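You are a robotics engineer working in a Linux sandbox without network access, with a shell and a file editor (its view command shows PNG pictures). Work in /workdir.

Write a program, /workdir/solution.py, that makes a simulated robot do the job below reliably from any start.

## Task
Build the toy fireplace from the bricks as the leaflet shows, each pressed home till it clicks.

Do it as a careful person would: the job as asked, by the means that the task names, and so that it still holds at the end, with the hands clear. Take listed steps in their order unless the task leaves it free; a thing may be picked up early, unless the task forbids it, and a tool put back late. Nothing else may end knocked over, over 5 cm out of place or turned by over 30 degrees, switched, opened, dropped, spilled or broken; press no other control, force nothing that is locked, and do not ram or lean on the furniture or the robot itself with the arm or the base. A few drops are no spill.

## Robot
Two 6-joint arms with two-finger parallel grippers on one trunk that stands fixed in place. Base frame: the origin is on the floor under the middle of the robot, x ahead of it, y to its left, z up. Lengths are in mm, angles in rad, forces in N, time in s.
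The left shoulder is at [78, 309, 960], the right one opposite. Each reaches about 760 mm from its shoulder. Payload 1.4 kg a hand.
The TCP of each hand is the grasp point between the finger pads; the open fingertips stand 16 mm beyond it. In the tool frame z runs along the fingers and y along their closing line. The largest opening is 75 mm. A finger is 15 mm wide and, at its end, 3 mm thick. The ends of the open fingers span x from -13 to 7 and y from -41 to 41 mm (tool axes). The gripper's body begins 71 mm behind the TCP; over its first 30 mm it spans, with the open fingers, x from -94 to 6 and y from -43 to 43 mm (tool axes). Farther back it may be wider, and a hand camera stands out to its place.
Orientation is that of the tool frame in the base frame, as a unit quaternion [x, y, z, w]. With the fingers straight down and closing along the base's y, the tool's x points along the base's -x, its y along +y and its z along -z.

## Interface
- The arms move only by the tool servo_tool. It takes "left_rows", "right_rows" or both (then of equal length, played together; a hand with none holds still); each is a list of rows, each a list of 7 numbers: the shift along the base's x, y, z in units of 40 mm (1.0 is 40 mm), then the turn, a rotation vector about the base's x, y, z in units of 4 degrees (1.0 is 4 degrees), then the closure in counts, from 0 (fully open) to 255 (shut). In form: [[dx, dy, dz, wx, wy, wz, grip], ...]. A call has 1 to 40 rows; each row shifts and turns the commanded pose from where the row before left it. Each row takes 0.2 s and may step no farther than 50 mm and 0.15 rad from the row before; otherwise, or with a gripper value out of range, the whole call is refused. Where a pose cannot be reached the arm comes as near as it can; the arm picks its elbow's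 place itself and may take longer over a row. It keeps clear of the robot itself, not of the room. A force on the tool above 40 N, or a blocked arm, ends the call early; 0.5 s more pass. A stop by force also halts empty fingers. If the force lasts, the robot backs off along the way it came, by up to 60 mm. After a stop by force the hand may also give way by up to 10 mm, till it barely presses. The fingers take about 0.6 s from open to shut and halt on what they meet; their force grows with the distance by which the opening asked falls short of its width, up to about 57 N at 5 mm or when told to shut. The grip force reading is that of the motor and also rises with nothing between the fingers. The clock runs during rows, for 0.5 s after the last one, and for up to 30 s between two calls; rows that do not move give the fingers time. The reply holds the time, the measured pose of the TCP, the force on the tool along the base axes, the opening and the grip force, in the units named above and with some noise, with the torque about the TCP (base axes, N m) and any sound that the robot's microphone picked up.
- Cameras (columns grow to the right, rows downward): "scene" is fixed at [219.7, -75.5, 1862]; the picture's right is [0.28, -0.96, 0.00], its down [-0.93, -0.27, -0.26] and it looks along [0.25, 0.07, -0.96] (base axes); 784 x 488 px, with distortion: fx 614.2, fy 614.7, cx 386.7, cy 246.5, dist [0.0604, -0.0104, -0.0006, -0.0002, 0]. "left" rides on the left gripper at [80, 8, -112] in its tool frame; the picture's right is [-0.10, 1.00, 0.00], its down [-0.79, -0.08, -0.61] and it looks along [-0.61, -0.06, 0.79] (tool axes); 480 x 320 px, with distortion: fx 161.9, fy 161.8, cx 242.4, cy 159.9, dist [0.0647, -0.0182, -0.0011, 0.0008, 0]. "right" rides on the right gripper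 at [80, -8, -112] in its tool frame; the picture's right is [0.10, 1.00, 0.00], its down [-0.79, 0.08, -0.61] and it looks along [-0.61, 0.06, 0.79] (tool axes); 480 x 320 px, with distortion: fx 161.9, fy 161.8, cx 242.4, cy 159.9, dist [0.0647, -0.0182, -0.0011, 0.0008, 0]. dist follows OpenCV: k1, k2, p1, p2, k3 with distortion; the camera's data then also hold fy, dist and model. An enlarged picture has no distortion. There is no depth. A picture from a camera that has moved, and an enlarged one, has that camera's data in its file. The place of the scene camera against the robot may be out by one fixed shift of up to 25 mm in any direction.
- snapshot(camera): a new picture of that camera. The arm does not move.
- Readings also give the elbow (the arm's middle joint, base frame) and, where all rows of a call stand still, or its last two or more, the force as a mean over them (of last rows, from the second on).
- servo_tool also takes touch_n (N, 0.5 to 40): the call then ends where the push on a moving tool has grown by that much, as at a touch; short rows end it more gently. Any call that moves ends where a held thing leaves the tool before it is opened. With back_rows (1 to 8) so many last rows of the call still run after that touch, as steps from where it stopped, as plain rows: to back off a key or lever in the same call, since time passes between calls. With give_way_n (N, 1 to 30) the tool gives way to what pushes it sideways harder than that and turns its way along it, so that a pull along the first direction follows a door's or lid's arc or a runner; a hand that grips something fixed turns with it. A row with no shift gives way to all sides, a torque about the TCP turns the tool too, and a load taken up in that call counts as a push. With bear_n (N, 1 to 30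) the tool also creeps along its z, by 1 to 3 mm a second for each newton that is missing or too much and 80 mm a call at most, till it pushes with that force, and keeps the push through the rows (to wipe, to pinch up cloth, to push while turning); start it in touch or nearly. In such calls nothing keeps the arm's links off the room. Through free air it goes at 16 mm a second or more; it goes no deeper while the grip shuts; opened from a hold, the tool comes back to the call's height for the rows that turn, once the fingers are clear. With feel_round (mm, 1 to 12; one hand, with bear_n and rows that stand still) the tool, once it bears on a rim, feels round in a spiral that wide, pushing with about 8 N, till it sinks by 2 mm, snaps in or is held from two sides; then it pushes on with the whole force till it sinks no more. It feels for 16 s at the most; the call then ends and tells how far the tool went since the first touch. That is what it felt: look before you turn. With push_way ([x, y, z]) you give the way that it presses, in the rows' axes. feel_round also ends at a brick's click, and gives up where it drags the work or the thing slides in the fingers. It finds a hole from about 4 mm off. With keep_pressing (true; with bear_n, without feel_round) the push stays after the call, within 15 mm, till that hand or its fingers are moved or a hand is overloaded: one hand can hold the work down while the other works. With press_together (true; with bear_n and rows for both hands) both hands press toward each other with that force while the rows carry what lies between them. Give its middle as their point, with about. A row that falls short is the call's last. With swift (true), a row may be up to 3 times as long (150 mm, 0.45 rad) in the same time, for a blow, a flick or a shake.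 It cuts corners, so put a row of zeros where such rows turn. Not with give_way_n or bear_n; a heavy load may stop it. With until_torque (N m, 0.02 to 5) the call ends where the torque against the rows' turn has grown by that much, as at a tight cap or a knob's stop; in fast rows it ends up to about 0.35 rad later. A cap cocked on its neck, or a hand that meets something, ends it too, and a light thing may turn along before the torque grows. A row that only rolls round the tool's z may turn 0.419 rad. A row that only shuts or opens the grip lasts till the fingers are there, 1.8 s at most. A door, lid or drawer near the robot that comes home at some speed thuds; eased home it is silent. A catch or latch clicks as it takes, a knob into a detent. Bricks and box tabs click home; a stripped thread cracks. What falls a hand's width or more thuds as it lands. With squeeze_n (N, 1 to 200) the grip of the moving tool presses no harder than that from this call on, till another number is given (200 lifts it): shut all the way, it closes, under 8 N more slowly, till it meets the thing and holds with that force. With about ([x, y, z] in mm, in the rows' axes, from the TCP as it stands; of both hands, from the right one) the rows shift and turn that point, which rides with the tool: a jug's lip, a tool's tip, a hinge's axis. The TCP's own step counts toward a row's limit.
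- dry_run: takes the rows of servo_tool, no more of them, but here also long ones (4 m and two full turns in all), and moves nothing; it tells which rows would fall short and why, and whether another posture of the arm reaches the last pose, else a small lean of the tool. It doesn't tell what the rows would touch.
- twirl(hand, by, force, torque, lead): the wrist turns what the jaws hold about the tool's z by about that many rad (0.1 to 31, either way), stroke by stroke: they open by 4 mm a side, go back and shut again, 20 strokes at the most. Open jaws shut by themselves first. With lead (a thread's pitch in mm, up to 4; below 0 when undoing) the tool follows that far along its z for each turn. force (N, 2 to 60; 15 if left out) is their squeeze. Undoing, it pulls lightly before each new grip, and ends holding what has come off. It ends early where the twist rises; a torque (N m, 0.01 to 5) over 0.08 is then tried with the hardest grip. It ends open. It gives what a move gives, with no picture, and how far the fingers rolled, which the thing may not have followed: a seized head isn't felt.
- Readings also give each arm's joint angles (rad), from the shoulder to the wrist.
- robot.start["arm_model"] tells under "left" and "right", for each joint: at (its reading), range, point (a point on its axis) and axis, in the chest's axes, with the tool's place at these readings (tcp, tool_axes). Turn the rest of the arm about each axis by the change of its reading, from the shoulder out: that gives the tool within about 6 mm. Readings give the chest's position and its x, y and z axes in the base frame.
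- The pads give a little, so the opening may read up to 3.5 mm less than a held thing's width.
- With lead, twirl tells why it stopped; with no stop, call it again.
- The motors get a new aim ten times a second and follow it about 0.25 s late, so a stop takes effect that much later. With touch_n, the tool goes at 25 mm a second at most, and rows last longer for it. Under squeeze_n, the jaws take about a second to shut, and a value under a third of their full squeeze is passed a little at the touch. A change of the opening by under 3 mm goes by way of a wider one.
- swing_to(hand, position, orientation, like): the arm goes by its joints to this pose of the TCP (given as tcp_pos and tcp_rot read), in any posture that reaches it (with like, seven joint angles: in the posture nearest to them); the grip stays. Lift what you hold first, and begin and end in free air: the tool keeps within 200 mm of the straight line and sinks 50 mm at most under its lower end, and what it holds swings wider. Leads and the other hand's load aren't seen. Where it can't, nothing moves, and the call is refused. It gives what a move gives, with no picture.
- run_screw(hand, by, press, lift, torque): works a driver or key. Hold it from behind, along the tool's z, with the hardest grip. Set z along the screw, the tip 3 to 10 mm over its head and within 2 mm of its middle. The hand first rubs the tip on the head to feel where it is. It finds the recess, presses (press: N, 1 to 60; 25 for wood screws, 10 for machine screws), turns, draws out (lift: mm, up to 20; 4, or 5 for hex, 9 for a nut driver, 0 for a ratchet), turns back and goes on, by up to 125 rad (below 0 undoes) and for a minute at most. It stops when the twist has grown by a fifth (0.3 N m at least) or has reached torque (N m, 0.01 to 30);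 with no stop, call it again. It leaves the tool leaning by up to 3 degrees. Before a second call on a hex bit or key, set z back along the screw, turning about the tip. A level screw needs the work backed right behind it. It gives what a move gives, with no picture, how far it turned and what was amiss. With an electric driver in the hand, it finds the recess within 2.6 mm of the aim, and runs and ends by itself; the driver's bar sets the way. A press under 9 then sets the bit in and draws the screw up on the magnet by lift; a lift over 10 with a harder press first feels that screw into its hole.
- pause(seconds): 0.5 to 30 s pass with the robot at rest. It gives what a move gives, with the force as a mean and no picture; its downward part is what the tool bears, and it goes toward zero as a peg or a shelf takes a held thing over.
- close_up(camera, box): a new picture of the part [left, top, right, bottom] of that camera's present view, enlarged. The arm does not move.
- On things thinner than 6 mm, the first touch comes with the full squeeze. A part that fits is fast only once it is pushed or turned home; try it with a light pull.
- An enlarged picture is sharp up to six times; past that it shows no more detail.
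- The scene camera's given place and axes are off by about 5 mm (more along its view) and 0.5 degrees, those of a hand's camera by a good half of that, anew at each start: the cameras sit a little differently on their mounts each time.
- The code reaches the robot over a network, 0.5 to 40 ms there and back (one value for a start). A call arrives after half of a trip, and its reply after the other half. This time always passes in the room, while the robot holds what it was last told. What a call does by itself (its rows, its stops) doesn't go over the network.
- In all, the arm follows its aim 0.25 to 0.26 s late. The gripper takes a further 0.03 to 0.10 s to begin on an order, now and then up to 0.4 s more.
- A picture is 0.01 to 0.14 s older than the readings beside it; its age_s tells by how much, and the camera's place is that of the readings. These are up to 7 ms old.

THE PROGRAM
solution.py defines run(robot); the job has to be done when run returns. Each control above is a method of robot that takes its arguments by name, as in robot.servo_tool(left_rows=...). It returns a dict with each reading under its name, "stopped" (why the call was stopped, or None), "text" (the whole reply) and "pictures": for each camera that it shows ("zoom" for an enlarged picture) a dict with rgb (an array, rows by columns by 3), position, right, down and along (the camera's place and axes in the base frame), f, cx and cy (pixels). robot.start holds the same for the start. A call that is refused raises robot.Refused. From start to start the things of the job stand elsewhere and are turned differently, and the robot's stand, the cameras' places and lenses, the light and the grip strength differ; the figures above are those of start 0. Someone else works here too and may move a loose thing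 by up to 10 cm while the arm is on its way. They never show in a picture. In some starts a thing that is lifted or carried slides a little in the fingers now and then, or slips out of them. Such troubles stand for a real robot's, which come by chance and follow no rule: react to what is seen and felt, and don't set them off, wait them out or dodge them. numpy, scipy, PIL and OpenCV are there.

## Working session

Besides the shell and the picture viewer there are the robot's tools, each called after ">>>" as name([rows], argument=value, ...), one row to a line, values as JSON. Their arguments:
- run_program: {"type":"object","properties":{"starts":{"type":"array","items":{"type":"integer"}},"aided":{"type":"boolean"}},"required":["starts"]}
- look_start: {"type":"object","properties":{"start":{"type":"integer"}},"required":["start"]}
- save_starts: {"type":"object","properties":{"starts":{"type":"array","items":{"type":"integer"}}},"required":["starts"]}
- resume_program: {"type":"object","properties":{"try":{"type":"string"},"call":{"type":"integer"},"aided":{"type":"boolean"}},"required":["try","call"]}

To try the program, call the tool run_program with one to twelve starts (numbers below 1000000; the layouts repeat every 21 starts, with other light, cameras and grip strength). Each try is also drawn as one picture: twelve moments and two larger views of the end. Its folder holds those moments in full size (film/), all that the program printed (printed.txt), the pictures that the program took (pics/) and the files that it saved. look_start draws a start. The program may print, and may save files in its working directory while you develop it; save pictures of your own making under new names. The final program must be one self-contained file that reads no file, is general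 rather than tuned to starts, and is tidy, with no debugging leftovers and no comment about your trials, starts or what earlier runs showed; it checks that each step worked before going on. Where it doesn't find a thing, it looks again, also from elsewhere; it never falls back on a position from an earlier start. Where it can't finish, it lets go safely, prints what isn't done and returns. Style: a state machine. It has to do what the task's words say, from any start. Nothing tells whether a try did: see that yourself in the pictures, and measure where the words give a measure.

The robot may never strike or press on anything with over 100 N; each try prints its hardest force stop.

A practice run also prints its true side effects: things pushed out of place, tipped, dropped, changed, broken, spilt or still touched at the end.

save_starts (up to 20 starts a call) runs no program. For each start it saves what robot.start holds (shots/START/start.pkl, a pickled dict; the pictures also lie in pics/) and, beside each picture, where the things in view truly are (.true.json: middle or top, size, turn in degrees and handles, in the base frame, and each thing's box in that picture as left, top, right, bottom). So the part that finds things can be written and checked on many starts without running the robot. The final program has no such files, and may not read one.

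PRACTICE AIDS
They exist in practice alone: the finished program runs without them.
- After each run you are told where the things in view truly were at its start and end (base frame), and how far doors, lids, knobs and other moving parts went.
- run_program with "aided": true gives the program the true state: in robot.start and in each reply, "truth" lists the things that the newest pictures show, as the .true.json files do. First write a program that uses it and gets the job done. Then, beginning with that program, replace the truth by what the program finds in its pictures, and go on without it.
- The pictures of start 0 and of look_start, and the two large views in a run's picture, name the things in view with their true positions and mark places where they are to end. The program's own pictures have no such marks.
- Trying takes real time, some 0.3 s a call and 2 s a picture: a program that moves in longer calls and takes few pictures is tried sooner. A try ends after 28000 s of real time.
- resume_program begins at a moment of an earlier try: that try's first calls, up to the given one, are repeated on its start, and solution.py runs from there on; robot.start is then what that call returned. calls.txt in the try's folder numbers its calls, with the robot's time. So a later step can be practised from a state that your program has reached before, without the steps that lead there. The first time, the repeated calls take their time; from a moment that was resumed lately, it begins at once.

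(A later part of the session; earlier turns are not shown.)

```bash
cd /workdir && sed -n 1,330p src/g_builder.py
```

```text
# ---------------------------------------------------------------- the state machine

State = enum.Enum("State", "FIND_PLATE CALIBRATE SURVEY CHOOSE SEARCH RAKE DRAG PICK SET_DOWN CARRY SEAT "
                           "CHECK PRESS MEND INSPECT RECOVER WITHDRAW DONE")

LOOKING = 46.0
LIGHT_PUSH = 4.0
SUNK = 2.0
PATIENCE = 14


class Builder:
    """Each state is the method of the same name; it does its step, checks it, and names the next state."""

    def __init__(self, robot):
        self.sounds = []
        self.arms = [Arm(robot, side, self.sounds) for side in ("right", "left")]
        self.dice = np.random.default_rng(0)
        self.out = set(self.arms)
        self.site = self.base = self.move = None
        self.setbacks, self.plate_lost, self.finished = 0, True, False
        self.latched_before, self.mended = 0, set()

    @property
    def latched(self):
        """How many bricks hold: each clicks as it goes home and pops as it comes loose."""
        return self.sounds.count("click") - self.sounds.count("pop")

    @property
    def clicked(self):
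        return self.latched > self.latched_before

    def run(self):
        state = State.FIND_PLATE
        while state is not State.DONE:
            try:
                state = getattr(self, state.name.lower())()
            except Trouble as trouble:
                print(f"{state.name}: {trouble}")
                self.setbacks += 1
                state = State.RECOVER if self.setbacks <= PATIENCE else State.WITHDRAW

    # ------------------------------------------------------------ moving about

    def in_turn(self):
        """The arms, first the one that is at work."""
        return sorted(self.arms, key=lambda arm: arm not in self.out)

    def travel(self, arm, end):
        """Takes an arm to a pose, high enough to clear all things. The other arm makes room first."""
        for other in self.out - {arm}:
            self.park(other)
        self.out.add(arm)
        self.cruise(arm, end)

    def load(self, arm):
        """The move, if this arm holds its piece."""
        return self.move if self.move and self.move.arm is arm and self.move.holding else None

    def park(self, arm):
        self.cruise(arm, shift(230, arm.outward * 450, arm.chain.shoulder[1]) @ turn(z=0.6 * arm.outward) @ FINGERS_DOWN)
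        self.out.discard(arm)

    def cruise(self, arm, end):
        if self.site is None:
            return arm.follow(arm.swing(end, min(arm.tool[2, 3], end[2, 3])))
        load = self.load(arm)
        points, level, options = self.site.obstacles(load and load.piece), self.site.table.level, []

        def berth(tool):
            gap = clearance(tool, (arm.width, arm.opening), points, level)
            return min(gap, load.piece.shape.hull.gap(carry(inv(tool @ load.held), points)).min()) if load else gap

        wanted = min(berth(arm.tool) - 1, berth(end) - 1, 15)
        for height in level + np.array([65, 90, 120, 150, 180, 220, 270]):
            way = arm.swing(end, height)
            options.append((min(map(berth, way)), way))
            if options[-1][0] >= wanted:
                break
        return arm.follow(max(options, key=lambda option: option[0])[1])

    def lookouts(self, arm):
        for out, side, rise, tilt in ((420, -160, 90, 24), (420, 160, 90, 24), (230, 160, 75, 8), (230, -160, 75, 8)):
            x, y = arm.chain.foot + (out, side * arm.outward)
            yield shift(x, y, arm.chain.shoulder[1] + rise) @ turn(y=-tilt * DEG) @ FINGERS_DOWN

    def vantage(self, arm, place, roll=0.0, heights=(100, 200)):
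        """A pose from which the arm's camera sees the place past the fingers; None if it reaches none."""
        facing = turn(z=np.arctan2(*(place[:2] - arm.chain.foot)[::-1]))
        points = self.site.obstacles() if self.site else np.zeros((0, 3))
        for lean, tilt, across, height in self.dice.uniform((-0.2, -0.1, -0.5, heights[0]),
                                                            (0.2, 0.6, 0.5, heights[1]), (600, 4)):
            tool = facing @ turn(x=lean, y=-tilt) @ turn(z=roll) @ FINGERS_DOWN
            camera = tool @ arm.mount
            ray = camera[:3, :3] @ (across, -0.45, 1)
            tool[:3, 3] = place - camera[:3, 3] + ray * (height + camera[2, 3]) / ray[2]
            if (250 < tool[0, 3] < max(place[0] + 30, 350) and norm(ray[:2]) < -1.1 * ray[2] and arm.room(tool) > 0.1
                    and clearance(tool, (WIDEST,), points, place[2]) > 18):
                return tool
        return None

    def stand_over(self, place, heights):
        """Brings a camera, the nearer one if it can, to where it sees the place well."""
        for arm in sorted(self.arms, key=lambda arm: norm(place[:2] - arm.chain.foot) - 80 * (arm in self.out)):
            tool = self.vantage(arm, place, self.dice.uniform(-0.8, 0.8), heights)
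            if tool is not None:
                self.travel(arm, tool)
                return arm
        return None

    def let_go(self, rise):
        move, arm = self.move, self.move.arm
        for extra in (0, 3, 6):
            arm.grip(move.release + extra, free=False)
            if arm.width > move.release - 2:
                move.holding = False
                return arm.lift(rise)
        raise Trouble("the fingers do not open")

    # ------------------------------------------------------------ looking

    def screens(self, arm):
        load = self.load(arm)
        return arm.screens() + ([load.piece.shape.hull.moved(inv(arm.eye) @ load.held)] if load else [])

    def spot_plate(self, arm):
        """The base plate's pose, wherever the arm's camera now sees it; else None."""
        picture = arm.enlarge(np.r_[0, 0, arm.view.size])
        stats = cv2.connectedComponentsWithStats(green_mask(picture.rgb))[2][1:]
        for x, y, w, h, area in stats[np.argsort(-stats[:, cv2.CC_STAT_AREA])[:2]]:
            if area > 300:
                near = arm.look(picture.rays(list(itertools.product((x - 8, x + w + 8), (y - 8, y + h + 8)))))
                seen = find_base(near, arm.camera, self.screens(arm), self.site.built if self.site else ())
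                if seen is not None:
                    return levelled(arm.camera @ seen)
        return None

    def scan(self, arm):
        """Looks over the table from where the arm is: strikes off bricks that are gone and enters new ones."""
        site, camera, (w, h) = self.site, arm.camera, arm.view.size
        pictures = [arm.enlarge((left, 0, left + 0.53 * w, 0.53 * h)) for left in (0, 0.47 * w)]
        patches = site.table.add(pictures, camera, arm.screens(), arm.table_colour, site.things())
        site.loose = [piece for piece in site.loose if not site.table.lacks(piece, camera)]
        for middle, radius in patches:
            ray = middle - camera[:3, 3]
            in_view = arm.view.shows(arm.view.project(carry(inv(camera), middle + radius * COMPASS)), 14).all()
            if in_view and norm(ray[:2]) < -1.3 * ray[2] and radius < 90:
                picture = arm.look_at(middle, radius + 32)
                known = [shape.hull.moved(inv(camera) @ place) for shape, place in site.things()]
                for piece in identify(picture, camera, arm.screens() + known, arm.table_colour, middle, radius + 25):
                    site.enter(piece)
            site.doubt(middle)

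    def look_at_model(self, arm):
        """Corrects the base plate's pose from a picture of all of it."""
        parts, view = parts_of(self.site.built), inv(arm.camera)
        picture = arm.look(carry(view @ self.base, skin_of(parts) * (1.2, 1.3, 1)))
        fit = fit_parts(picture, parts, view @ self.base, self.screens(arm), 13, (5, 5, 5, 0.02, 0.02, 0.05),
                        turns=np.arange(-3, 4) * 0.02, count=3)
        self.plate_lost = fit.quality < 0.68
        if self.plate_lost:
            raise Trouble("the base plate is not where it was")
        self.note_base(arm.camera @ fit.T)
        return fit

    def note_base(self, base):
        self.base, self.site.plate.place = base, levelled(base, self.site.table.level)

    def sight(self, span):
        """Takes a close look at the piece of the move, which lies loose, and corrects its pose."""
        move, arm, shape = self.move, self.move.arm, self.move.piece.shape
        if shape is BASE:
            fit = self.look_at_model(arm)
        else:
            picture, view = arm.look_at(carry(move.start, shape.middle), shape.radius + span + 5), inv(arm.camera)
            walls = [kind.hull.moved(view @ place) for kind, place in self.site.model()[1:]]
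            fit = fit_parts(picture, alone(shape), view @ move.start, arm.screens() + walls, span,
                            (5, 5, 2 + span / 3, 0.01, 0.01, 0.1), (7, 6, 5, 4) if span > 5 else (5, 4),
                            np.arange(-2, 3) * min(span / shape.radius / 4, 0.15), count=2)
            if fit.quality < 0.66 and span < 20:
                return self.sight(20)
            if fit.quality < 0.6:
                self.site.lose(move.piece)
                raise Trouble(f"the {shape.name} is not where it was")
        move.piece.place = move.start = levelled(arm.camera @ fit.T)

    def gauge(self, span=3.0, again=True):
        """Measures the piece under the hand against its goal; gives its offset (base plate's axes)."""
        move, arm, parts = self.move, self.move.arm, parts_of(self.site.built)
        shape, seen = move.piece.shape, inv(arm.eye) @ move.held
        ring = COMPASS * (shape.radius + 14 + span)
        foot = carry(inv(arm.camera) @ self.base, move.target[:3, 3] * (1, 1, 0) + ring)
        picture = arm.look(np.vstack([carry(seen, shape.middle + ring), foot]))
        model = fit_parts(picture, parts, inv(arm.camera) @ self.base, arm.screens() + [shape.hull.moved(seen)],
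                          span, (5, 5, 5, 0.02, 0.02, 0.05), turns=(-0.02, 0, 0.02), count=2)
        if model.quality < 0.7 and again:
            self.look_at_model(arm)
            return self.gauge(again=False)
        walls = [solid.moved(model.T @ place) for kind, place in parts[1:] for solid in kind.solids]
        piece = fit_parts(picture, alone(shape), seen, arm.screens() + walls, 0, (0.7, 0.7, 0.7, 0.01, 0.01, 0.01))
        if len(piece.outline) < 40:
            piece.T, piece.quality = seen, 1
        elif not move.holding:
            anew = fit_parts(picture, alone(shape), seen, arm.screens() + walls, 5, (3, 3, 3, 0.03, 0.03, 0.03), count=2)
            piece = max(piece, anew, key=lambda fit: fit.quality)
        elif piece.quality < 0.75:
            piece = max(piece, self.fit_in_hand(picture, walls), key=lambda fit: fit.quality)
        if min(piece.quality, model.quality) < 0.55:
            raise Trouble(f"the {shape.name} is not seen at its place")
        self.note_base(arm.camera @ model.T)
        move.held = arm.eye @ piece.T
        return (inv(model.T) @ piece.T - move.target)[:3, 3]

    def check_grip(self):
        move, width = self.move, self.move.arm.width
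        if abs(width + 1.2 - move.grasp.width) > 3:
            raise Trouble(f"the fingers stand {width:.0f} mm apart, which does not fit the {move.piece.shape.name}")

    def fit_in_hand(self, picture, walls=()):
        """Seeks the held piece, which may have slid or turned between the pads."""
        move, arm = self.move, self.move.arm
        closing = np.abs(move.held[1, :3]).argmax()
        axes = tuple(np.delete(np.arange(3), closing)) + (3 + closing,)
        for span, turns, count in ((5, (0,), 2), (14, np.arange(-6, 7) * 5 * DEG, 4)):
            fit = fit_parts(picture, alone(move.piece.shape), inv(arm.eye) @ move.held, arm.screens() + list(walls),
                            span, (3, 3, 3, 0.04, 0.04, 0.04), turns=turns, axes=axes, count=count)
            if fit.quality > 0.72:
                break
        return fit

    def look_in_hand(self):
        """Measures how the piece sits in the fingers. Tells if it was made out."""
        move, arm, shape = self.move, self.move.arm, self.move.piece.shape
        self.check_grip()
        fit = self.fit_in_hand(arm.look_at(carry(arm.tool @ move.held, shape.middle), shape.radius + 12))
        if fit.quality > 0.6:
            move.held = arm.eye @ fit.T
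        return fit.quality > 0.6

    # ------------------------------------------------------------ handling

    def reach_for_piece(self):
        """Brings the open hand down to its grasp of the move's piece, looking at it on the way."""
        move, arm = self.move, self.move.arm
        arm.opening = move.opening
        self.travel(arm, shift(z=HOVER) @ move.start @ move.grasp.tool)
        self.sight(9)
        above = move.piece.shape.height + STUD_HEIGHT + 4 - carry(move.grasp.tool, UP * TIP)[2]
        leeway = np.array([1.6, min(1.6, (move.opening - move.grasp.width) / 3), 1 + move.piece.shape.height / 40])
        for rise, slack in ((above, (1.5, 1.2, 3)), (0, 1)):
            for attempt in range(5):
                arm.follow([shift(z=rise) @ move.start @ move.grasp.tool], pace=8)
                self.sight(3)
                miss = (inv(shift(z=rise) @ move.start @ move.grasp.tool) @ arm.tool)[:3, 3]
                if (np.abs(miss) < leeway * slack * (1 + attempt / 5)).all():
                    break
        move.held = inv(arm.tool) @ move.start
        if norm(miss) > 4:
            raise Trouble(f"the fingers do not get down beside the {move.piece.shape.name}")

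    def over_goal(self, offset):
        """The hand's pose that brings the piece to its goal, but for an offset (base plate's axes)."""
        return self.base @ shift(*offset) @ self.move.target @ inv(self.move.held)

    def line_up(self, offset, tolerance):
        for attempt in range(3):
            self.move.arm.follow([self.over_goal(offset)], pace=6)
            miss = self.gauge() - offset
            if miss[2] > (3.5 if attempt else 6):
                raise Trouble(f"something is under the {self.move.piece.shape.name}")
            if norm(miss[:2]) < tolerance and miss[2] < 3.5:
                break

    def bear(self, offset, forces, yaws=0.0, points=0.0):
        """Puts forces on the piece, which stands this far off its goal; each with a yaw, and at a point beside its middle."""
        move, arm, reads = self.move, self.move.arm, []
        for force, yaw, point in zip(forces, np.zeros(len(forces)) + yaws, np.zeros_like(forces) + points):
            stand = arm.reading_for(self.over_goal(offset) @ move.held @ turn(z=yaw) @ inv(move.held))
            reads.append(arm.leaning(stand, self.base[:3, :3] @ force, carry(move.held, point)))
        arm.play(reads, rest=2, free=False)

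    def feel(self):
        """Gauges a piece that stands on the model, which may have slid along with it."""
        move, arm = self.move, self.move.arm
        place = arm.tool @ move.held
        adrift = (place - self.base @ move.target)[:2, 3]
        self.base = shift(*adrift / 2) @ self.base
        off = self.gauge(min(8, 3 + norm(adrift) / 2))
        ray = self.base[:3, :3].T @ (place - arm.camera)[:3, 3]
        depth_error = np.clip(off[2] - np.clip(off[2], LEAD_IN, STUD_HEIGHT), -0.8, 0.8) * (off[2] > SUNK)
        return off - np.r_[ray[:2] / ray[2] * depth_error, 0]

    def nudge(self, aside, pushed):
        """Wriggles the piece sideways, so that it drops onto the studs. After a push the arm first unloads."""
        shares = np.array([0, 0, 0.3, 0.6, 0.8, 1, 1, 1, 1, 0.5, 0])
        loads = np.r_[[0.0 if pushed else 1.0] * 2, np.ones(9)]
        yaws = np.r_[0, 0, 0.5, -1, 1, -1, 1, -1, 0.9, -0.7, 0.2] * (0.5 / self.move.piece.shape.radius + 0.4 * DEG)
        self.bear(UP * STUD_HEIGHT, LIGHT_PUSH * (np.outer(shares, aside) - np.outer(loads, UP)), yaws)

    def push_home(self, rocking):
        most = min(12 + 3 * self.move.piece.shape.sockets, 29)
        ramp = np.linspace(LIGHT_PUSH, most, 6)
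        circle = np.arange(14.0 if rocking else 2)
        forces = np.r_[ramp, 0 * circle + most, ramp[-2::-2]]
        points = np.zeros((len(forces), 3))
        points[6:-3, :2] = rocking * np.c_[np.cos(circle), np.sin(circle)] * np.minimum(3 + circle, 10)[:, None]
        self.bear(0 * UP, -forces[:, None] * UP, points=points)

    def work_in(self, press):
        """Works the piece, which hangs just over its place, onto its studs. Tells if it went on."""
        move = self.move
        off = (inv(self.base) @ move.arm.tool @ move.held - move.target)[:3, 3]
        self.bear(np.r_[off[:2], min(off[2], STUD_HEIGHT)], np.outer((-0.5, -1), LIGHT_PUSH * UP))
        off, bias, pushed = self.feel(), np.zeros(3), False
        for attempt in range(6):
            if off[2] > SUNK and (attempt or off[2] > LEAD_IN + 0.3 or norm(off[:2]) > 0.5):
                self.nudge(bias - 0.32 * unit(off * (1, 1, 0)), pushed)
                bias -= 0.09 * np.clip(off * (2, 2, 0), -1, 1)
                off = self.feel()
            pushed = off[2] < SUNK or norm(off[:2]) < (1.2 if off[2] < LEAD_IN + 0.3 or attempt > 2 else 0.55)
            if pushed:
                for rocking in (False, True) if press else ():
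                    if not self.clicked and (off[2] < SUNK or not rocking):
                        self.push_home(rocking)
                        off = 0 * UP if self.clicked else self.feel()
            went_on = self.clicked or (pushed and off[2] < (SUNK if press else STUD_HEIGHT + 0.5))
            if went_on or norm(off[:2]) > 6 or off[2] > STUD_HEIGHT + 1.5:
                break
```

```bash
cd /workdir && sed -n 330,620p src/g_builder.py
```

```text
                break
        self.bear(off, np.zeros((1, 3)))
        return went_on

    # ------------------------------------------------------------ the states

    def find_plate(self):
        for arm in self.in_turn():
            arm.opening = 0 if self.load(arm) else LOOKING
            for tool in self.lookouts(arm):
                self.travel(arm, tool)
                base = self.spot_plate(arm)
                if base is not None and self.site:
                    self.note_base(base)
                    self.plate_lost = False
                    return self.resume()
                if base is not None:
                    self.base = base
                    return State.CALIBRATE
        raise Trouble("the base plate is nowhere to be seen")

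    def calibrate(self):
        """Learns the errors of each arm's readings by looking at the base plate from several sides."""
        sights = []
        for arm in self.in_turn():
            arm.opening, eyes, colours = LOOKING, [], []
            for roll in np.linspace(-1.5, 1.5, 6):
                tool = self.vantage(arm, self.base[:3, 3], roll)
                if tool is None:
                    continue
                self.travel(arm, tool)
                picture = arm.look_at(self.base[:3, 3], 135)
                seen = find_base(picture, arm.camera, arm.screens())
                if seen is not None:
                    sights.append((arm, arm.read, nearest_twin(seen, inv(arm.camera) @ self.base, BASE.period)))
                    colours.append(colour_round(picture, seen))
                if len(eyes) < 3:
                    eye = find_fingers(arm.look(carry(inv(arm.mount), [(6, 0, 8)])), arm.mount, arm.width)
                    eyes += [] if eye is None else [to_twist(inv(arm.mount) @ eye)]
            if not eyes or len(colours) < 3:
                raise Trouble(f"the {arm.side} camera saw too little to be calibrated")
            arm.eye, arm.table_colour = arm.mount @ from_twist(np.median(eyes, 0)), np.median(colours, 0)
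        self.base, misfits = fit_errors(sights, self.base)
        if np.sum(misfits > 6) > 1:
            raise Trouble("the sights of the base plate do not agree")
        self.site, self.plate_lost = Site(self.arms, self.base), False
        return State.SURVEY

    def survey(self):
        for arm in self.in_turn():
            for tool in self.lookouts(arm):
                self.travel(arm, tool)
                self.scan(arm)
        self.site.table.outline(self.site.plate.place)
        return State.CHOOSE

    def search(self):
        """Takes a closer look where something was lost or not made out; if nothing is left, at the whole table."""
        site = self.site
        for piece in [piece for piece in site.loose if site.spare(piece.shape) > 0]:
            site.lose(piece)
        while site.doubts and site.missing():
            arm = self.stand_over(site.doubts.pop(), (130, 190))
            if arm:
                doubts = list(site.doubts)
                self.scan(arm)
                site.doubts = [place for place in site.doubts if any(place is old for old in doubts)]
        if not site.missing():
            return State.CHOOSE
        self.setbacks += 4
        if self.setbacks > PATIENCE:
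            raise Trouble("not found: " + ", ".join(kind.name for kind in site.missing()))
        return State.SURVEY

    def choose(self):
        site, self.move, self.latched_before = self.site, None, self.latched
        if self.latched >= len(site.built):
            self.mended.clear()
        elif set(site.topmost()) - self.mended:
            return State.MEND
        if len(site.built) == len(GOALS):
            return State.INSPECT
        if site.missing():
            return State.SEARCH
        self.move = site.next_move()
        self.base = site.plate.place
        if self.move is None:
            raise Trouble("no way is found to go on")
        return State.DRAG if self.move.piece is site.plate else State.PICK if self.move.grasp.width else State.RAKE

    def pick(self):
        move, arm = self.move, self.move.arm
        self.reach_for_piece()
        arm.grip(0, free=False)
        self.check_grip()
        move.holding = True
        arm.lift(HOVER)
        self.check_grip()
        return State.CARRY if move.goal else State.SET_DOWN

    def set_down(self):
        move, arm = self.move, self.move.arm
        self.travel(arm, shift(z=HOVER) @ move.target @ inv(move.held))
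        self.look_in_hand()
        arm.follow([shift(z=-0.5) @ move.target @ inv(move.held)], pace=8, free=False)
        move.piece.place = move.start = move.target
        self.let_go(HOVER)
        self.sight(6)
        return State.CHOOSE

    def drag(self):
        """Slides the base plate by two of its studs."""
        move, arm = self.move, self.move.arm
        self.reach_for_piece()
        stand = levelled(move.start, move.start[2, 3] + (move.grasp.tool - inv(move.held))[2, 3])
        way = [between(stand, levelled(move.target, stand[2, 3]), t) @ inv(move.held) for t in np.linspace(0, 1, 34)]
        arm.stroke(way[:1])
        arm.grip(move.grasp.width - 3.5, free=False)
        arm.stroke(way)
        self.note_base(levelled(arm.tool @ move.held))
        self.let_go(HOVER)
        self.look_at_model(arm)
        return State.CHOOSE

    def rake(self):
        """Draws a piece that is too far off to be grasped nearer with the closed fingertips."""
        move, arm = self.move, self.move.arm
        pull = (move.target - move.start)[:3, 3]
        arm.opening = 0
        self.travel(arm, shift(z=20) @ move.start @ move.grasp.tool)
        self.sight(9)
        arm.follow([shift(z=5) @ move.start @ move.grasp.tool], pace=8)
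        self.sight(3)
        stands = [shift(*pull * t) @ move.start @ move.grasp.tool for t in np.linspace(0, 1, int(norm(pull) / 4))]
        arm.stroke(stands[:1] * 3 + stands)
        move.piece.place = move.start = shift(*pull) @ move.start
        arm.follow([shift(z=HOVER) @ stands[-1]], pace=15)
        self.sight(12)
        return State.CHOOSE

    def carry(self):
        """Brings the piece to just over its place."""
        move, arm, built = self.move, self.move.arm, frozenset(self.site.built)
        sidestep = berth_of(move.goal, built)[0]
        self.travel(arm, self.over_goal(sidestep + UP * headroom(move.goal, built)))
        if not self.look_in_hand() or not fits_in(move, built):
            move.goal = None
            raise Trouble(f"the {move.piece.shape.name} does not sit right in the fingers")
        self.look_at_model(arm)
        above = self.over_goal(sidestep + UP * headroom(move.goal, built))
        if norm((above - arm.tool)[:2, 3]) > 1.5:
            arm.follow([above], pace=6)
        self.line_up(sidestep + UP * (STUD_HEIGHT + 6), 3)
        return State.SEAT

    def seat(self):
        """Works the piece onto its studs. It is pressed home in the hand where the fingers have room for that."""
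        move, built = self.move, frozenset(self.site.built)
        for _ in range(3):
            self.line_up(berth_of(move.goal, built)[0] / 4 + UP * (STUD_HEIGHT + 2.5), 1.4)
            move.placed = True
            if self.work_in(press=move.piece.shape is not HEARTH):
                self.let_go(headroom(move.goal, built) + 10)
                return State.CHECK
            move.placed = False
        raise Trouble(f"the {move.piece.shape.name} does not go onto its studs")

    def check(self):
        """Looks at the piece with the hand off it: it has to lie flush in its place and to have clicked."""
        move, site = self.move, self.site
        move.held = inv(move.arm.tool) @ self.base @ shift(z=0 if self.clicked else 2) @ move.target
        off = self.gauge(5)
        move.cocked = (inv(self.base) @ move.arm.tool @ move.held)[2, :2]
        move.piece.place = levelled(move.arm.tool @ move.held)
        if norm(off) < 6 if self.clicked else norm(off) < 2.5 and not move.chances:
            site.loose.remove(move.piece)
            site.built.append(move.goal)
            self.setbacks = 0
            for arm in self.arms:
                arm.missed.clear()
            return State.CHOOSE
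        if not move.chances:
            raise Trouble(f"the {move.piece.shape.name} does not go home")
        return State.PRESS

    def press(self):
        """Pushes a piece that stands in its place home with the fingertips on its studs."""
        move = self.move
        move.chances -= 1
        move.arm, grasp = self.site.pressing(move)
        move.presses.append(grasp)
        arm, rise = move.arm, headroom(move.goal, self.site.built)
        arm.opening, place = grasp.width, self.base @ shift(z=2) @ move.target
        self.travel(arm, shift(z=rise) @ place @ grasp.tool)
        for height in (7, 2, 2):
            move.held = inv(arm.tool) @ place
            self.gauge(5)
            place = levelled(arm.tool @ move.held)
            if norm((shift(z=height) @ place @ grasp.tool - arm.tool)[:3, 3]) > 1.6:
                arm.follow([shift(z=height) @ place @ grasp.tool], pace=6)
        move.held = inv(shift(z=-2) @ arm.tool) @ place
        self.work_in(press=True)
        arm.lift(rise)
        return State.CHECK

    def mend(self):
        """A brick has popped loose: the topmost bricks are pressed again, one by one, till it clicks."""
        site = self.site
        goal = [goal for goal in site.topmost() if goal not in self.mended][-1]
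        piece = Piece(goal.shape, site.plate.place @ goal.place)
        self.mended.add(goal)
        site.built.remove(goal)
        site.loose.append(piece)
        self.move = Move(self.in_turn()[0], piece, None, piece.place, 0, goal.place, 0, goal)
        self.move.placed, self.move.chances = True, 1
        return State.PRESS

    def inspect(self):
        """Looks the model over till each brick that shows has been seen in its place."""
        if self.latched < len(GOALS):
            return State.WITHDRAW
        seen, amiss = set(), set()
        for look in range(5):
            arm = self.stand_over(self.base[:3, 3] + UP * SHELF / 2, (90, 160))
            if arm is None:
                raise Trouble("no camera gets to see the model")
            fit = self.look_at_model(arm)
            for index, goal in enumerate(self.site.built, 1):
                support = fit.support[fit.outline.owner == index]
                if len(support) > 30:
                    (seen if support.mean() > 0.45 else amiss).add(goal)
            if look and not amiss - seen:
                self.finished = True
                return State.WITHDRAW
        print("Not seen in place: " + ", ".join(goal.shape.name for goal in amiss - seen))
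        return State.WITHDRAW

    def recover(self):
        """Gets the hand clear after a step that failed."""
        move = self.move
        if move:
            arm = move.arm
            move.piece.failures += 1
            arm.missed.append(arm.tool)
            if move.holding and arm.width < 5:
                move.holding = False
                if not move.placed:
                    move.piece.place = arm.tool @ move.held
                    self.site.lose(move.piece)
            if move.holding and not move.placed:
                arm.lift(HOVER)
            else:
                self.let_go(HOVER)
        return State.FIND_PLATE if self.plate_lost else self.resume()

    def resume(self):
        move = self.move
        if move and move.holding:
            if move.goal and move.piece.failures % 3 and move.arm.room(self.over_goal(UP * HOVER)) > 0:
                return State.CARRY
            move.goal, move.target = None, move.start
            return State.SET_DOWN
        if move and move.placed:
            if move.chances:
                return State.PRESS
            self.site.lose(move.piece)
        return State.CHOOSE

    def withdraw(self):
        """Lets go, takes the hands out of the way, and tells what is not done."""
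        try:
            if self.move:
                self.let_go(HOVER)
            for arm in list(self.out):
                self.park(arm)
        except Trouble as trouble:
            print(f"The hands could not be cleared: {trouble}")
        built = self.site.built if self.site else []
        left = [goal.shape.name for goal in GOALS if goal not in built]
        left += ["the click of a brick that is in place"] * (len(built) - self.latched)
        print("The fireplace is built." if self.finished else "Not done: " + (", ".join(left) or "the last check"))
        return State.DONE


def run(robot):
    Builder(robot).run()
```

```bash
cd /workdir && cat src/d_arm.py src/e_table.py; cat tmp/pl2.py; cat exp/dbg.py exp/cfg.py exp/rec.py
```

```text
# ---------------------------------------------------------------- one arm

WIDEST, TIP = 75.0, 16.0


def slab(*levels):
    return Solid([(x, y, z) for z, xs, ys in levels for x in xs for y in ys])


FINGER = (slab((TIP, (6.5, -7), (0, 3)), (-10, (6.5, -32), (0, 8))),
          slab((-10, (6.5, -32), (0, 8)), (-32, (6.5, -53), (0, 22)), (-68, (6.5, -88), (0, 25))))
PALM = slab((-66, (9, -95), (-62, 62)), (-101, (9, -95), (-62, 62)))
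WRIST = slab((-101, (-9, -79), (-35, 35)), (-135, (20, -115), (-68, 68)), (-270, (20, -115), (-68, 68)))
BOOM = slab((-98, (62, 108), (-28, 28)), (-145, (-10, 108), (-28, 28)))


def finger_solids(width):
    mirror = np.diag([1.0, -1, 1, 1])
    return [part.moved(side @ shift(y=width / 2)) for side in (np.eye(4), mirror) for part in FINGER]


def clearance(tool, openings, points, level):
    """How far the hand, at these openings, keeps from the points and its body from the table."""
    near = carry(inv(tool), points)
    near[:, 1] = np.abs(near[:, 1])
    near = near[(near[:, 2] < TIP + 20) & (near[:, 1] < 90) & (np.abs(near[:, 0]) < np.minimum(70 - near[:, 2], 140))]
    gaps = [carry(tool, solid.corners)[:, 2].min() - level - 4 for solid in (PALM, WRIST, BOOM)]
    gaps += [solid.gap(near[near[:, 2] < -40]).min(initial=25) - 5 for solid in (PALM, WRIST, BOOM)]
    gaps += [part.gap(near - (0, width / 2, 0)).min(initial=20) for width in openings for part in FINGER]
    return min(gaps)


class Trouble(Exception):
    """A step did not work; the message says what was seen."""


class Arm:
    """One arm with its camera. Its poses are true ones, corrected for the errors of its readings."""

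    # How large each error may be: the arm's seat, the joints' zeros, their sag, and the camera's mount.
    LIKELY = np.r_[[3] * 3, [0.3 * DEG] * 3, [1.5 * DEG] * 6, [0.7 * DEG] * 2, [2 * DEG] * 2, [3] * 3, [0.4 * DEG] * 3]
    STIFFNESS = np.array([300, 300, 300, 11, 11, 11]) * 1000.0

    def __init__(self, robot, side, sounds):
        self.robot, self.side, self.sounds = robot, side, sounds
        start = robot.start
        self.chain = Chain(start["arm_model"][side], pose(start["chest position"], np.array(start["chest axes"]).T))
        first = start["pictures"][side]
        self.view, self.bulge = Picture(first), np.array(first.get("dist", [0, 0]))[:2]
        self.mount = inv(self.chain.tool) @ self.view.read
        self.mount[:3, 3] = 80, np.sign(self.mount[1, 3]) * 7.9, -111.6
        self.bias = (self.view.read @ inv(self.mount) - self.chain.tool)[:3, 3]
        self.eye = self.mount.copy()
        self.errors = np.zeros(len(self.LIKELY))
        self.outward = np.sign(self.chain.foot[1])
        self.opening, self.table_colour, self.missed = WIDEST, None, []
        self.note(start)
        self.aim = self.read

    def note(self, reply):
        axes = Rotation.from_quat(reply[self.side + "_tcp_rot"]).as_matrix()
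        self.read = pose(reply[self.side + "_tcp_pos"] + self.bias, axes)
        self.width = reply[self.side + "_width"]
        self.force = np.array(reply[self.side + "_contact_force"])
        self.listen(reply)

    def listen(self, reply):
        self.sounds += re.findall("click|pop", str(reply.get("heard")))

    def camera_at(self, read, errors=None):
        e = self.errors if errors is None else errors
        q = self.chain.joints(read)
        _, points, axes = self.chain.forward(q)
        levers = dot(axes, np.cross(carry(read, (-44, 0, -100)) - points, -UP)) / 300
        bent = self.chain.forward(q + e[6:12] + np.r_[0, e[12:16], 0] * levers)[0]
        seat = shift(*self.chain.foot, self.chain.shoulder[1])
        return seat @ from_twist(e[:6]) @ inv(seat) @ bent @ self.mount @ from_twist(e[16:])

    @property
    def camera(self):
        return self.camera_at(self.read)

    @property
    def tool(self):
        return self.camera @ inv(self.eye)

    def reading_for(self, tool):
        read = tool
        for _ in range(4):
            if self.chain.room(read) < -0.1:
                break
            read = read @ inv(self.camera_at(read) @ inv(self.eye)) @ tool
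        return read

    def room(self, tools):
        """The joints' room at true poses, with a reserve that keeps the elbow well bent."""
        return self.chain.room(tools @ (self.eye @ inv(self.mount @ from_twist(self.errors[16:]))), self.errors[6:12], 9)

    def screens(self):
        """The hand's own parts, in its camera's frame."""
        return [solid.moved(inv(self.eye)) for solid in finger_solids(self.width) + [PALM]]

    def enlarge(self, box):
        reply = self.robot.close_up(camera=self.side, box=np.round(box, 1).tolist())
        picture = Picture(reply["pictures"]["zoom"])
        self.read = picture.read @ inv(self.mount)
        self.listen(reply)
        return picture

    def look(self, points, least=40):
        """An enlarged picture that takes in the points (camera frame) as far as the view does."""
        flat = points[:, :2] / np.maximum(points[:, 2:], 0.4 * norm(points)[:, None])
        r2 = np.minimum(dot(flat, flat), 2.5)[:, None]
        pixels = self.view.centre + self.view.f * flat * (1 + self.bulge[0] * r2 + self.bulge[1] * r2 ** 2)
        low, high = np.clip([pixels.min(0), pixels.max(0)], 0, self.view.size)
        half = self.view.size * np.clip(((high - low) / self.view.size).max() / 2, least / self.view.size[0], 0.5)
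        middle = np.clip((low + high) / 2, half, self.view.size - half)
        return self.enlarge(np.r_[middle - half, middle + half])

    def look_at(self, place, radius):
        return self.look(carry(inv(self.camera), place) + radius * np.vstack([COMPASS, UP / 2, -UP / 2]))

    def play(self, reads, rest=1, free=True):
        """Steps through the poses (as read), then stands for some rows.

        In free air, the way the arm comes to rest off its command is learnt and allowed for in the next move.
        """
        closure = float(np.clip(255 * (1 - self.opening / WIDEST), 0, 255))
        rows = []
        for read in reads:
            step, spin = (read - self.aim)[:3, 3], to_twist(read @ inv(self.aim))[3:]
            count = int(max(norm(step) / 45, norm(spin) / 0.14)) + 1
            rows += [np.r_[step / 40 / count, spin / (4 * DEG) / count, closure].tolist()] * count
            self.aim = read
        rows += [[0.0] * 6 + [closure]] * rest
        for first in range(0, len(rows), 40):
            try:
                reply = self.robot.servo_tool(**{self.side + "_rows": rows[first:first + 40]})
            except self.robot.Refused as refusal:
                self.aim = self.read
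                raise Trouble(str(refusal)) from None
            self.note(reply)
            if reply["stopped"] or (reads and "out of reach" in reply["text"]):
                self.missed += [] if reply["stopped"] else [self.aim]
                self.aim = self.read
                raise Trouble(reply["stopped"] or f"the {self.side} arm fell short")
        if free:
            self.aim = between(self.aim, self.read, 0.5 if norm((self.aim - self.read)[:3, 3]) < 5 else 1)

    def follow(self, way, pace=40, **options):
        """Goes along a way of true poses, gathering speed at its start and easing in at its end."""
        way = [self.tool] + list(way)
        legs = [max(norm((b - a)[:3, 3]) / pace, norm(to_twist(b @ inv(a))[3:]) / 0.13, 1e-6)
                for a, b in zip(way, way[1:])]
        marks, steps = np.r_[0, np.cumsum(legs)], np.zeros(1)
        while steps.sum() < marks[-1]:
            rows = np.arange(len(steps) + 1.0)
            steps = np.minimum(np.minimum(0.4 + 0.35 * rows, 0.1 + 0.25 * rows[::-1]), 1)
        along = np.interp(np.cumsum(steps) / steps.sum() * marks[-1], marks, np.arange(len(way)))
        poses = [between(way[int(t)], way[int(t) + 1], t % 1) for t in np.minimum(along, len(legs) - 1e-9)]
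        self.play([self.reading_for(tool) for tool in poses], **options)

    def raised(self, tool, height):
        """The pose lifted to the height, and drawn in toward the shoulder as far as the arm needs."""
        inward = np.r_[unit(self.chain.foot - tool[:2, 3]), 0]
        rise = max(0, height - tool[2, 3])
        tries = np.array([shift(*inward * pull + UP * rise * share) @ tool
                          for share in (1, 0.75, 0.5, 0.25) for pull in np.linspace(0, 1.5 * rise * share, 25)])
        return next(iter(tries[self.room(tries) > min(0.05, self.room(tool))]), tool)

    def lift(self, rise):
        self.follow([self.raised(self.tool, self.tool[2, 3] + rise * share) for share in (0.3, 0.65, 1)], pace=15)

    def swing(self, end, height):
        """A way up to the height, round by an even turn of all joints, and down to the end."""
        a, b = self.raised(self.tool, height), self.raised(end, height)
        qa, qb = self.chain.joints(a), self.chain.joints(b)
        count = int(max(norm((b - a)[:3, 3]) / 20, np.abs(qb - qa).max() / 0.12)) + 2
        over = [self.chain.forward(qa + (qb - qa) * t)[0] for t in np.linspace(0, 1, count)[1:-1]]
        return [a] + [self.raised(tool, min(a[2, 3], b[2, 3])) for tool in over] + [b, end]

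    def leaning(self, read, force, point):
        """The command with which the soft joints, standing at this pose, put the force on the point."""
        q = self.chain.joints(read)
        _, points, axes = self.chain.forward(q)
        torques = dot(axes, np.cross(carry(read, point) - points, force))
        for share in (1, 0.8, 0.6, 0.4, 0.2, 0):
            command = self.chain.forward(q + torques / self.STIFFNESS * np.r_[1, 1, 1, share, share, share])[0]
            if self.chain.room(command) > 0.01:
                break
        return command

    def stroke(self, way):
        """Goes along a way of true poses, bearing down lightly with the fingertips."""
        self.play([self.leaning(self.reading_for(tool), -3 * UP, TIP * UP) for tool in way], free=False)

    def grip(self, opening, **options):
        self.opening = opening
        self.play([], rest=3, **options)


def fit_errors(sights, base):
    """Fits each arm's errors and the base plate's pose to sights of it: (arm, reading, pose in the camera)."""
    arms = list(dict.fromkeys(arm for arm, _, _ in sights))
    size = len(Arm.LIKELY)
    scale = np.array([1.2, 1.2, 1.5, 7 / DEG, 7 / DEG, 7 / DEG])
    level = lambda v: shift(*base[:3, 3] + v[:3]) @ turn(z=yaw_of(base) + v[3] * DEG)

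    def misfit(sight, own, common):
        arm, read, seen = sight
        return to_twist(inv(level(common)) @ arm.camera_at(read, own * Arm.LIKELY) @ seen) * scale

    x = np.zeros(size * len(arms) + 4)
    for round_ in range(4):
        tie = np.r_[np.ones(len(x) - 4), np.zeros(4)]
        A, b, misfits = np.diag(tie), -tie * x, []
        for sight in sights:
            used = np.r_[arms.index(sight[0]) * size + np.arange(size), len(x) - 4 + np.arange(4)]
            off = misfit(sight, *np.split(x[used], [size]))
            J = np.array([misfit(sight, *np.split(x[used] + d, [size])) - off for d in 0.01 * np.eye(size + 4)]).T * 100
            weight = 1 / (1 + dot(off, off) / 25) if round_ > 1 else 1
            A[np.ix_(used, used)] += weight * J.T @ J
            b[used] -= weight * J.T @ off
            misfits.append(norm(off))
        x += np.linalg.solve(A, b)
    for k, arm in enumerate(arms):
        arm.errors = x[k * size:(k + 1) * size] * Arm.LIKELY
    return level(x[-4:]), np.array(misfits)


# ---------------------------------------------------------------- the table and what lies on it

def tint(rgb):
    """A colour without its brightness."""
    logs = np.log(np.asarray(rgb, float) + 8)
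    return logs - logs.mean(-1, keepdims=True)


def disc(radius):
    return cv2.getStructuringElement(cv2.MORPH_ELLIPSE, (2 * int(round(radius)) + 1,) * 2)


def silhouette(picture, solids, grow=0):
    """The pixels that the solids (camera frame) cover."""
    mask = np.zeros(picture.rgb.shape[:2], np.uint8)
    for solid in solids:
        if solid.corners[:, 2].max() > 20:
            pixels = np.clip(picture.project(solid.corners), -30000, 30000)
            cv2.fillConvexPoly(mask, cv2.convexHull(pixels.round().astype(np.int32)), 1)
    return cv2.dilate(mask, disc(grow))


def colour_round(picture, T):
    """The table's colour round the base plate, which has the pose T in the camera's frame."""
    outer, inner = (silhouette(picture, [Solid(carry(T, BASE.corners * scale))]) for scale in (1.5, 1.15))
    return np.median(picture.rgb[outer > inner], 0)


def bare_table(picture, colour):
    """The pixels of the large smooth regions that have the table's tint."""
    logs = np.log(cv2.GaussianBlur(picture.soft, (0, 0), 0.9))
    steep = np.sqrt(sum(cv2.Sobel(logs, cv2.CV_32F, *way) ** 2 for way in ((1, 0), (0, 1))).mean(2)) / 8
    off = norm(tint(cv2.GaussianBlur(picture.rgb, (0, 0), 1.5)) - tint(colour))
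    smooth = cv2.morphologyEx(((steep < 0.028) & (off < 0.14)).astype(np.uint8), cv2.MORPH_OPEN, disc(2))
    count, labels, stats, _ = cv2.connectedComponentsWithStats(smooth, connectivity=4)
    large = [k for k in range(1, count) if stats[k, cv2.CC_STAT_AREA] > 3000 and np.median(off[labels == k]) < 0.07]
    return cv2.dilate(np.isin(labels, large).astype(np.uint8), disc(1))


class Piece:
    """A loose brick and its pose."""

    def __init__(self, shape, place):
        self.shape, self.place, self.failures = shape, place, 0

    @property
    def middle(self):
        return carry(self.place, self.shape.middle)


class Table:
    """A map of where the table's top was seen."""

    CELL, SIZE = 2.5, (480, 880)

    def __init__(self, level):
        self.level = level
        self.frame = shift(0, -self.CELL * self.SIZE[1] / 2, level) @ np.diag([self.CELL, self.CELL, 1, 1])
        self.top = self.bare = np.zeros(self.SIZE[::-1], np.uint8)
        self.fence, self.inset = np.zeros((0, 3)), np.zeros(self.top.shape)

    def places(self, mask):
        return carry(self.frame, np.c_[columns, rows, 0 * rows])

    def flat(self, picture, camera, mask):
        """A mask of the picture, laid on the map."""
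        H = picture.lens @ (inv(camera) @ self.frame)[:3][:, [0, 1, 3]]
        ahead = H[2, 0] * np.arange(self.SIZE[0]) + H[2, 1] * np.arange(self.SIZE[1])[:, None] + H[2, 2] > 0
        return cv2.warpPerspective(mask, H, self.SIZE, flags=cv2.WARP_INVERSE_MAP | cv2.INTER_NEAREST) * ahead

    def add(self, pictures, camera, screens, colour, known):
        """Enters pictures from one place. Gives the middle and radius of each small patch that is not explained."""
        bare, hidden, viewed = (np.zeros_like(self.top) for _ in range(3))
        solids = screens + [shape.hull.moved(inv(camera) @ place) for shape, place in known]
        for picture in pictures:
            hand = silhouette(picture, screens, 4)
            bare |= self.flat(picture, camera, bare_table(picture, colour) & ~hand)
            hidden |= self.flat(picture, camera, silhouette(picture, solids, 4))
            viewed |= self.flat(picture, camera, 1 - hand)
        self.top, self.bare = self.top | bare, cv2.erode(bare, disc(2))
        patches = cv2.morphologyEx(bare, cv2.MORPH_CLOSE, disc(40 / self.CELL)) & viewed & ~bare & ~hidden
        count, labels = cv2.connectedComponents(cv2.morphologyEx(patches, cv2.MORPH_OPEN, disc(2)))
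        found = [self.places(labels == k) for k in range(1, count)]
        return [(p.mean(0), norm(p - p.mean(0)).max()) for p in found if len(p) * self.CELL ** 2 > 200]

    def lacks(self, piece, camera):
        """Whether the last pictures showed bare table where they should have shown the piece."""
        rays = carry(piece.place, piece.shape.skin) - camera[:3, 3]
        return self.bare[self.cells(camera[:3, 3] + rays * (self.level - camera[2, 3]) / rays[:, 2:])].mean() > 0.8

    def outline(self, base):
        """Finds the table's edges. All but the near one count as a fence: the leaflet or a wall may stand there."""
        corners = carry(np.linalg.inv(self.frame) @ base, BASE.corners * 1.3)[:, :2].astype(np.int32)
        cv2.fillConvexPoly(self.top, cv2.convexHull(corners), 1)
        top = cv2.morphologyEx(self.top, cv2.MORPH_CLOSE, disc(40 / self.CELL))
        labels = cv2.connectedComponents(top)[1]
        top = (labels == labels[tuple(corners.mean(0).astype(int)[::-1])]).astype(np.uint8)
        self.inset = cv2.distanceTransform(top, cv2.DIST_L2, 5) * self.CELL
        soft = cv2.GaussianBlur(top.astype(np.float32), (0, 0), 8)
        rim = top > cv2.erode(top, disc(1))
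        outward = -unit(np.stack(np.gradient(soft)[::-1] + (0 * soft,), -1)[rim])
        far = np.flatnonzero(outward[:, 0] > -0.5)[::3]
        self.fence = np.vstack([self.places(rim)[far] + height * (UP + 0.2 * outward[far] * (1, 0, 0))
                                for height in (5, 25, 50, 80, 110, 140, 170, 200, 230)])

    def cells(self, points):
        cells = carry(np.linalg.inv(self.frame), points)[..., :2].round().astype(int)
        cells = np.clip(cells, 0, np.array(self.SIZE) - 1)
        return cells[..., 1], cells[..., 0]


def find_studs(picture, T, span, screens):
    """The tops of the upright studs round the pose T (camera frame), in groups that lie on one grid."""
    outline = Outline(picture, np.vstack([ring_samples(0 * UP, r, 16) for r in (STUD_BORE, STUD_RADIUS)]))
    finds = outline.search(T, span, max(norm(T[:3, 3]) / picture.f, span / 110), count=60)
    finds = [outline.refine(find, (2, 2), (2, 2, 1e-3, 1e-4, 1e-4, 1e-4)) for find in finds]
    hidden, studs = silhouette(picture, screens), []
    for support, stud in sorted(((outline.support(find).mean(), find[:3, 3]) for find in finds), key=lambda s: -s[0]):
        pixel = picture.project(stud)
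        if (support > 0.62 and picture.shows(pixel) and not hidden[int(pixel[1]), int(pixel[0])]
                and all(norm(stud - other) > 10 for other in studs)):
            studs.append(stud)
    studs = np.reshape(studs, (-1, 3))
    count, labels = connected_components(np.abs(norm(studs[:, None] - studs) - PITCH) < 1.6)
    return [studs[labels == k] for k in range(count)]


def poses_on(shape, studs):
    """The upright poses of a shape that account for most of the studs (their tops), and for most of its own."""
    nearest = studs[np.abs(norm(studs - studs[0]) - PITCH).argmin()] - studs[0]
    own, found = shape.studs + UP * STUD_HEIGHT, []
    for yaw, first in itertools.product(np.arange(0, shape.period - 0.1, np.pi / 2), own):
        T = shift(*studs[0]) @ turn(z=np.arctan2(nearest[1], nearest[0]) + yaw) @ shift(*-first)
        mine, seen = np.nonzero(norm(carry(T, own)[:, None] - studs) < 5)
        if len(mine) >= max(0.6 * len(own), 0.65 * len(studs)):
            a, b = own[mine] - own[mine].mean(0), studs[seen] - studs[seen].mean(0)
            spin = turn(z=np.arctan2(np.cross(a, b)[:, 2].sum(), dot(a, b).sum()))
            found.append((len(mine), shift(*studs[seen].mean(0)) @ spin @ shift(*-own[mine].mean(0))))
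    return [T for count, T in found if count == max(count for count, _ in found)]


def identify(picture, camera, screens, colour, place, span):
    """The bricks that stand upright on the table within the span of the place."""
    bare = bare_table(picture, colour) > 0
    table = np.median(picture.rgb[bare], 0) if bare.any() else colour
    view, found = inv(camera), []
    for studs in find_studs(picture, view @ shift(*place + UP * 17), span, screens):
        rims = studs[:, None] + ring_samples(0 * UP, (STUD_BORE + STUD_RADIUS) / 2, 12)[:, :3] @ view[:3, :3].T
        columns, rows = np.clip(picture.project(rims.reshape(-1, 3)).round(), 0, picture.size - 1).astype(int).T
        rgb, options = np.median(picture.rgb[rows, columns], 0), []
        seen = np.r_[tint(rgb) - tint(table), np.log((rgb.mean() + 8) / (table.mean() + 8))]
        for shape in KINDS:
            unlike = norm((seen - shape.colour) * (1, 1, 1, 0.4)) / (0.15 + 0.2 * norm(shape.colour))
            tops = on_level(picture, camera, picture.project(studs), place[2] + shape.height + STUD_HEIGHT)
            for T in poses_on(shape, tops) if unlike < 1 else ():
                fit = fit_parts(picture, alone(shape), view @ T, screens, 0, (4, 4, 4, 0.01, 0.01, 0.1), (4, 4))
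                if fit.quality > 0.65:
                    options.append(((fit.support - 0.5).sum() * (1 - 0.4 * unlike), shape, fit))
        if options:
            _, shape, fit = max(options, key=lambda option: option[0])
            surround = carry(fit.T, shape.hull.corners + 7 * unit(shape.hull.corners * (1, 1, 0)))
            if (picture.shows(picture.project(surround)).all()
                    and len(fit.outline) > 0.9 * len(trace(picture, alone(shape), fit.T))
                    and np.abs(carry(camera @ fit.T, shape.corners) - place)[:, :2].max() < span):
                found.append(Piece(shape, levelled(camera @ fit.T, place[2])))
    return found
import sys; sys.path.insert(0,'/workdir')
from dev import *
for s in map(int,sys.argv[1:]):
    A,B,V,st=survey(f'012_start{s}')
    site=Site(list(A.values()),B); top,ps=pickle.load(open(f'/workdir/tmp/site{s}.pkl','rb'))
    site.table.top=top; site.table.outline(B); site.loose=[Piece(KINDS[k],p) for k,p in ps]
    print('=====',s,tw(B),[k.name for k in site.missing()],site.outlook(B@BASE.twins)[0])
    for i in range(60):
        if len(site.built)==19: break
        t=time.time(); m=site.next_move()
        if m is None:
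            g=site.outlook(site.plate.place[None])[1]; print('  NONE',g.shape.name,[p.middle for p in site.loose if p.shape is g.shape]); site.built.append(g); continue
        kind='drag' if m.piece is site.plate else 'place' if m.goal else 'relay' if m.grasp.width else 'rake'
        print('  %-5s %-20s %-5s spin %d tilt %d'%(kind,m.piece.shape.name,m.arm.side,m.grasp.spin,m.grasp.tilt),carry(m.grasp.tool,UP*TIP),m.start[:2,3].round(),'' if m.goal else tw(m.target)[[0,1,5]].round(),'%.1fs'%(time.time()-t))
        if m.goal: site.loose.remove(m.piece); site.built.append(m.goal)
        else: m.piece.place=m.target
        if kind=='drag': print('     ->',site.outlook(m.target@BASE.twins)[0])
import traceback,builtins
LOG=open('log.txt','w'); CFG=dict(limit=19,calls=1600)
def say(*a): builtins.print(*a,file=LOG,flush=True)
def print(*a): say('!!',*a)
def f1(v,n=1): return '['+' '.join('%.*f'%(n,x) for x in np.ravel(v))+']'
FITS=[]
_fit_parts=fit_parts
def fit_parts(*a,**k):
    f=_fit_parts(*a,**k); FITS.append(f); return f
def hook(cls,name,after,always=False):
    old=getattr(cls,name)
    def new(self,*a,**k):
        r=None
        try:
            r=old(self,*a,**k); return r
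        finally:
            try: after(self,r,*a,**k)
            except Stop: raise
            except Exception: say('hook',traceback.format_exc())
    setattr(cls,name,new)
class Stop(Exception): pass
def N(): return len(REC.log)
def shot(tag,n):
    if not FITS: return ''
    fs=[f for f in FITS[-n:] if f.outline.picture is FITS[-1].outline.picture]; del FITS[:]
    draw(fs,'%04d_%s'%(N(),tag),1.5); return f1([f.quality for f in fs],2)
def a_state(name):
    def f(b,r):
        m=b.move; del FITS[:]
        say('%d %s -> %s'%(N(),name.upper(),r and r.name))
        if name=='choose' and m: say('=====',len(b.site.built),m.piece.shape.name,m.arm.side,'spin',m.grasp.spin,'tilt',m.grasp.tilt,f1(carry(m.grasp.tool,UP*TIP)),f1(tw(m.start)[[0,1,5]],0),'GOAL' if m.goal else f1(tw(m.target)[[0,1,5]],0))
        if name=='calibrate': say('  base',f1(tw(b.base)))
        if name in('survey','search') and b.site: say('  loose',len(b.site.loose),'missing',[k.name for k in b.site.missing()],'doubts',[f1(d[:2],0) for d in b.site.doubts])
        if name=='choose' and b.site: SNAP.append((N(),snapshot(b)))
        if name=='check' and r is State.CHOOSE and len(b.site.built)>=CFG['limit'] and CFG['limit']<19: raise Stop
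        if N()>CFG['calls'] or b.setbacks>CFG.get('setbacks',99): raise Stop
    return f
SNAP=[]
def snapshot(b):
    s=b.site
    return dict(arms={a.side:(a.errors,a.eye,a.table_colour,a.opening) for a in b.arms},top=np.packbits(s.table.top),level=s.table.level,plate=s.plate.place,built=[GOALS.index(g) for g in s.built],loose=[(KINDS.index(p.shape),p.place) for p in s.loose])
for s_ in State:
    if s_.name!='DONE': hook(Builder,s_.name.lower(),a_state(s_.name.lower()))
hook(Builder,'sight',lambda b,r,*a,**k: say('   ',N(),'sight',shot('sight',1),f1(tw(inv(b.move.start)@b.move.arm.tool@inv(b.move.grasp.tool))),'z %.1f'%(b.move.start[2,3]-b.site.table.level)))
hook(Builder,'gauge',lambda b,r,*a,**k: say('   ',N(),'gauge',shot('gauge',3),r is not None and f1(r,2),f1(tw(inv(b.base)@b.move.arm.tool@b.move.held@inv(b.move.target))[3:]),'F %.0f'%b.move.arm.force[2],f1(tw(b.base)[[0,1,2]]),'%.1f'%(yaw_of(b.base)/DEG),*(['H',f1(tw(b.move.grasp.tool@b.move.held))] if b.move.holding else [])))
hook(Builder,'look_at_model',lambda b,r,*a,**k: say('   ',N(),'model',shot('model',1),f1(tw(b.base)[:3]),'%.1f'%(yaw_of(b.base)/DEG)))
hook(Builder,'nudge',lambda b,r,off,p: say('   ',N(),'nudge',f1(off,2),'%.1f'%norm(off)))
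hook(Builder,'push_home',lambda b,r,k: say('   ',N(),'rock' if k else 'push',b.latched,['click'] if b.clicked else []))
hook(Builder,'look_in_hand',lambda b,r,*a,**k: say('   ',N(),'hand',shot('hand',1) if FITS else '',f1(tw(b.move.grasp.tool@b.move.held)),'w',b.move.arm.width))
def a_play(a,r,*x,**k):
    e=[l for l in extra(REC.log[-1][2]['text']) if not l.startswith('stops so far')]
    if e and e!=['heard: click']: say('    play',N(),a.side,e)
hook(Arm,'play',a_play)
_identify=identify
def identify(p,cam,sc,col,place,*a,**k):
    r=_identify(p,cam,sc,col,place,*a,**k); say('    ',N(),'id',f1(place[:2],0),*[(x.shape.name,f1(tw(x.place)[[0,1,2,5]])) for x in r]); IDS.append((N(),cam,[(s.corners,s.planes) for s in sc],col,place)); return r
IDS=[]
def run(robot):
    global REC
    REC=Rec(robot); b=Builder(REC); t=time.time()
    try: b.run()
    except Stop: pass
    except Exception: builtins.print(traceback.format_exc()[-900:])
    finally:
        REC.save(); pickle.dump((SNAP,IDS),open('snap.pkl','wb'))
        builtins.print('built',b.site and len(b.site.built),'latched',b.latched,'finished',b.finished,'calls',N(),'real %.0f'%(time.time()-t))
CFG['limit']=19; CFG['calls']=1200; CFG['setbacks']=9


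import pickle, time
class Rec:
    def __init__(s, robot):
        s._r=robot; s.start=robot.start; s.Refused=robot.Refused; s.log=[]
    def __getattr__(s,name):
        def f(**k):
            r=getattr(s._r,name)(**k)
            q=dict(r)
            if q.get('pictures'):
                q['pictures']={c:dict(p,rgb=None) for c,p in q['pictures'].items()}
            s.log.append((name,k,q))
            return r
        return f
    def save(s): pickle.dump((s.start,s.log),open('log.pkl','wb'))
np.set_printoptions(precision=2,suppress=True,linewidth=170)
def tw(T): return to_twist(T)/[1,1,1,DEG,DEG,DEG]
def extra(t): return [l for l in t.split('\n') if l and not l.startswith(('left_','right_','time','chest')) and 'allow a turn' not in l]
def draw(fits,name,k=2):
    pic=fits[0].outline.picture
    im=cv2.resize(pic.rgb[:,:,::-1],None,fx=k,fy=k,interpolation=cv2.INTER_CUBIC)
    for f in fits:
        if not len(f.outline): continue
        _,px,_=f.outline.drawn(f.T)
        for p,v in zip(px,f.support):
            q=((p+.5)*k-.5).round().astype(int)
            if 0<=q[0]<im.shape[1]-1 and 0<=q[1]<im.shape[0]-1: im[q[1]:q[1]+2,q[0]:q[0]+2]=(255,255,0) if v>.3 else (255,0,255)
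    if name: cv2.imwrite(name+'.jpg',im)
    return im
```

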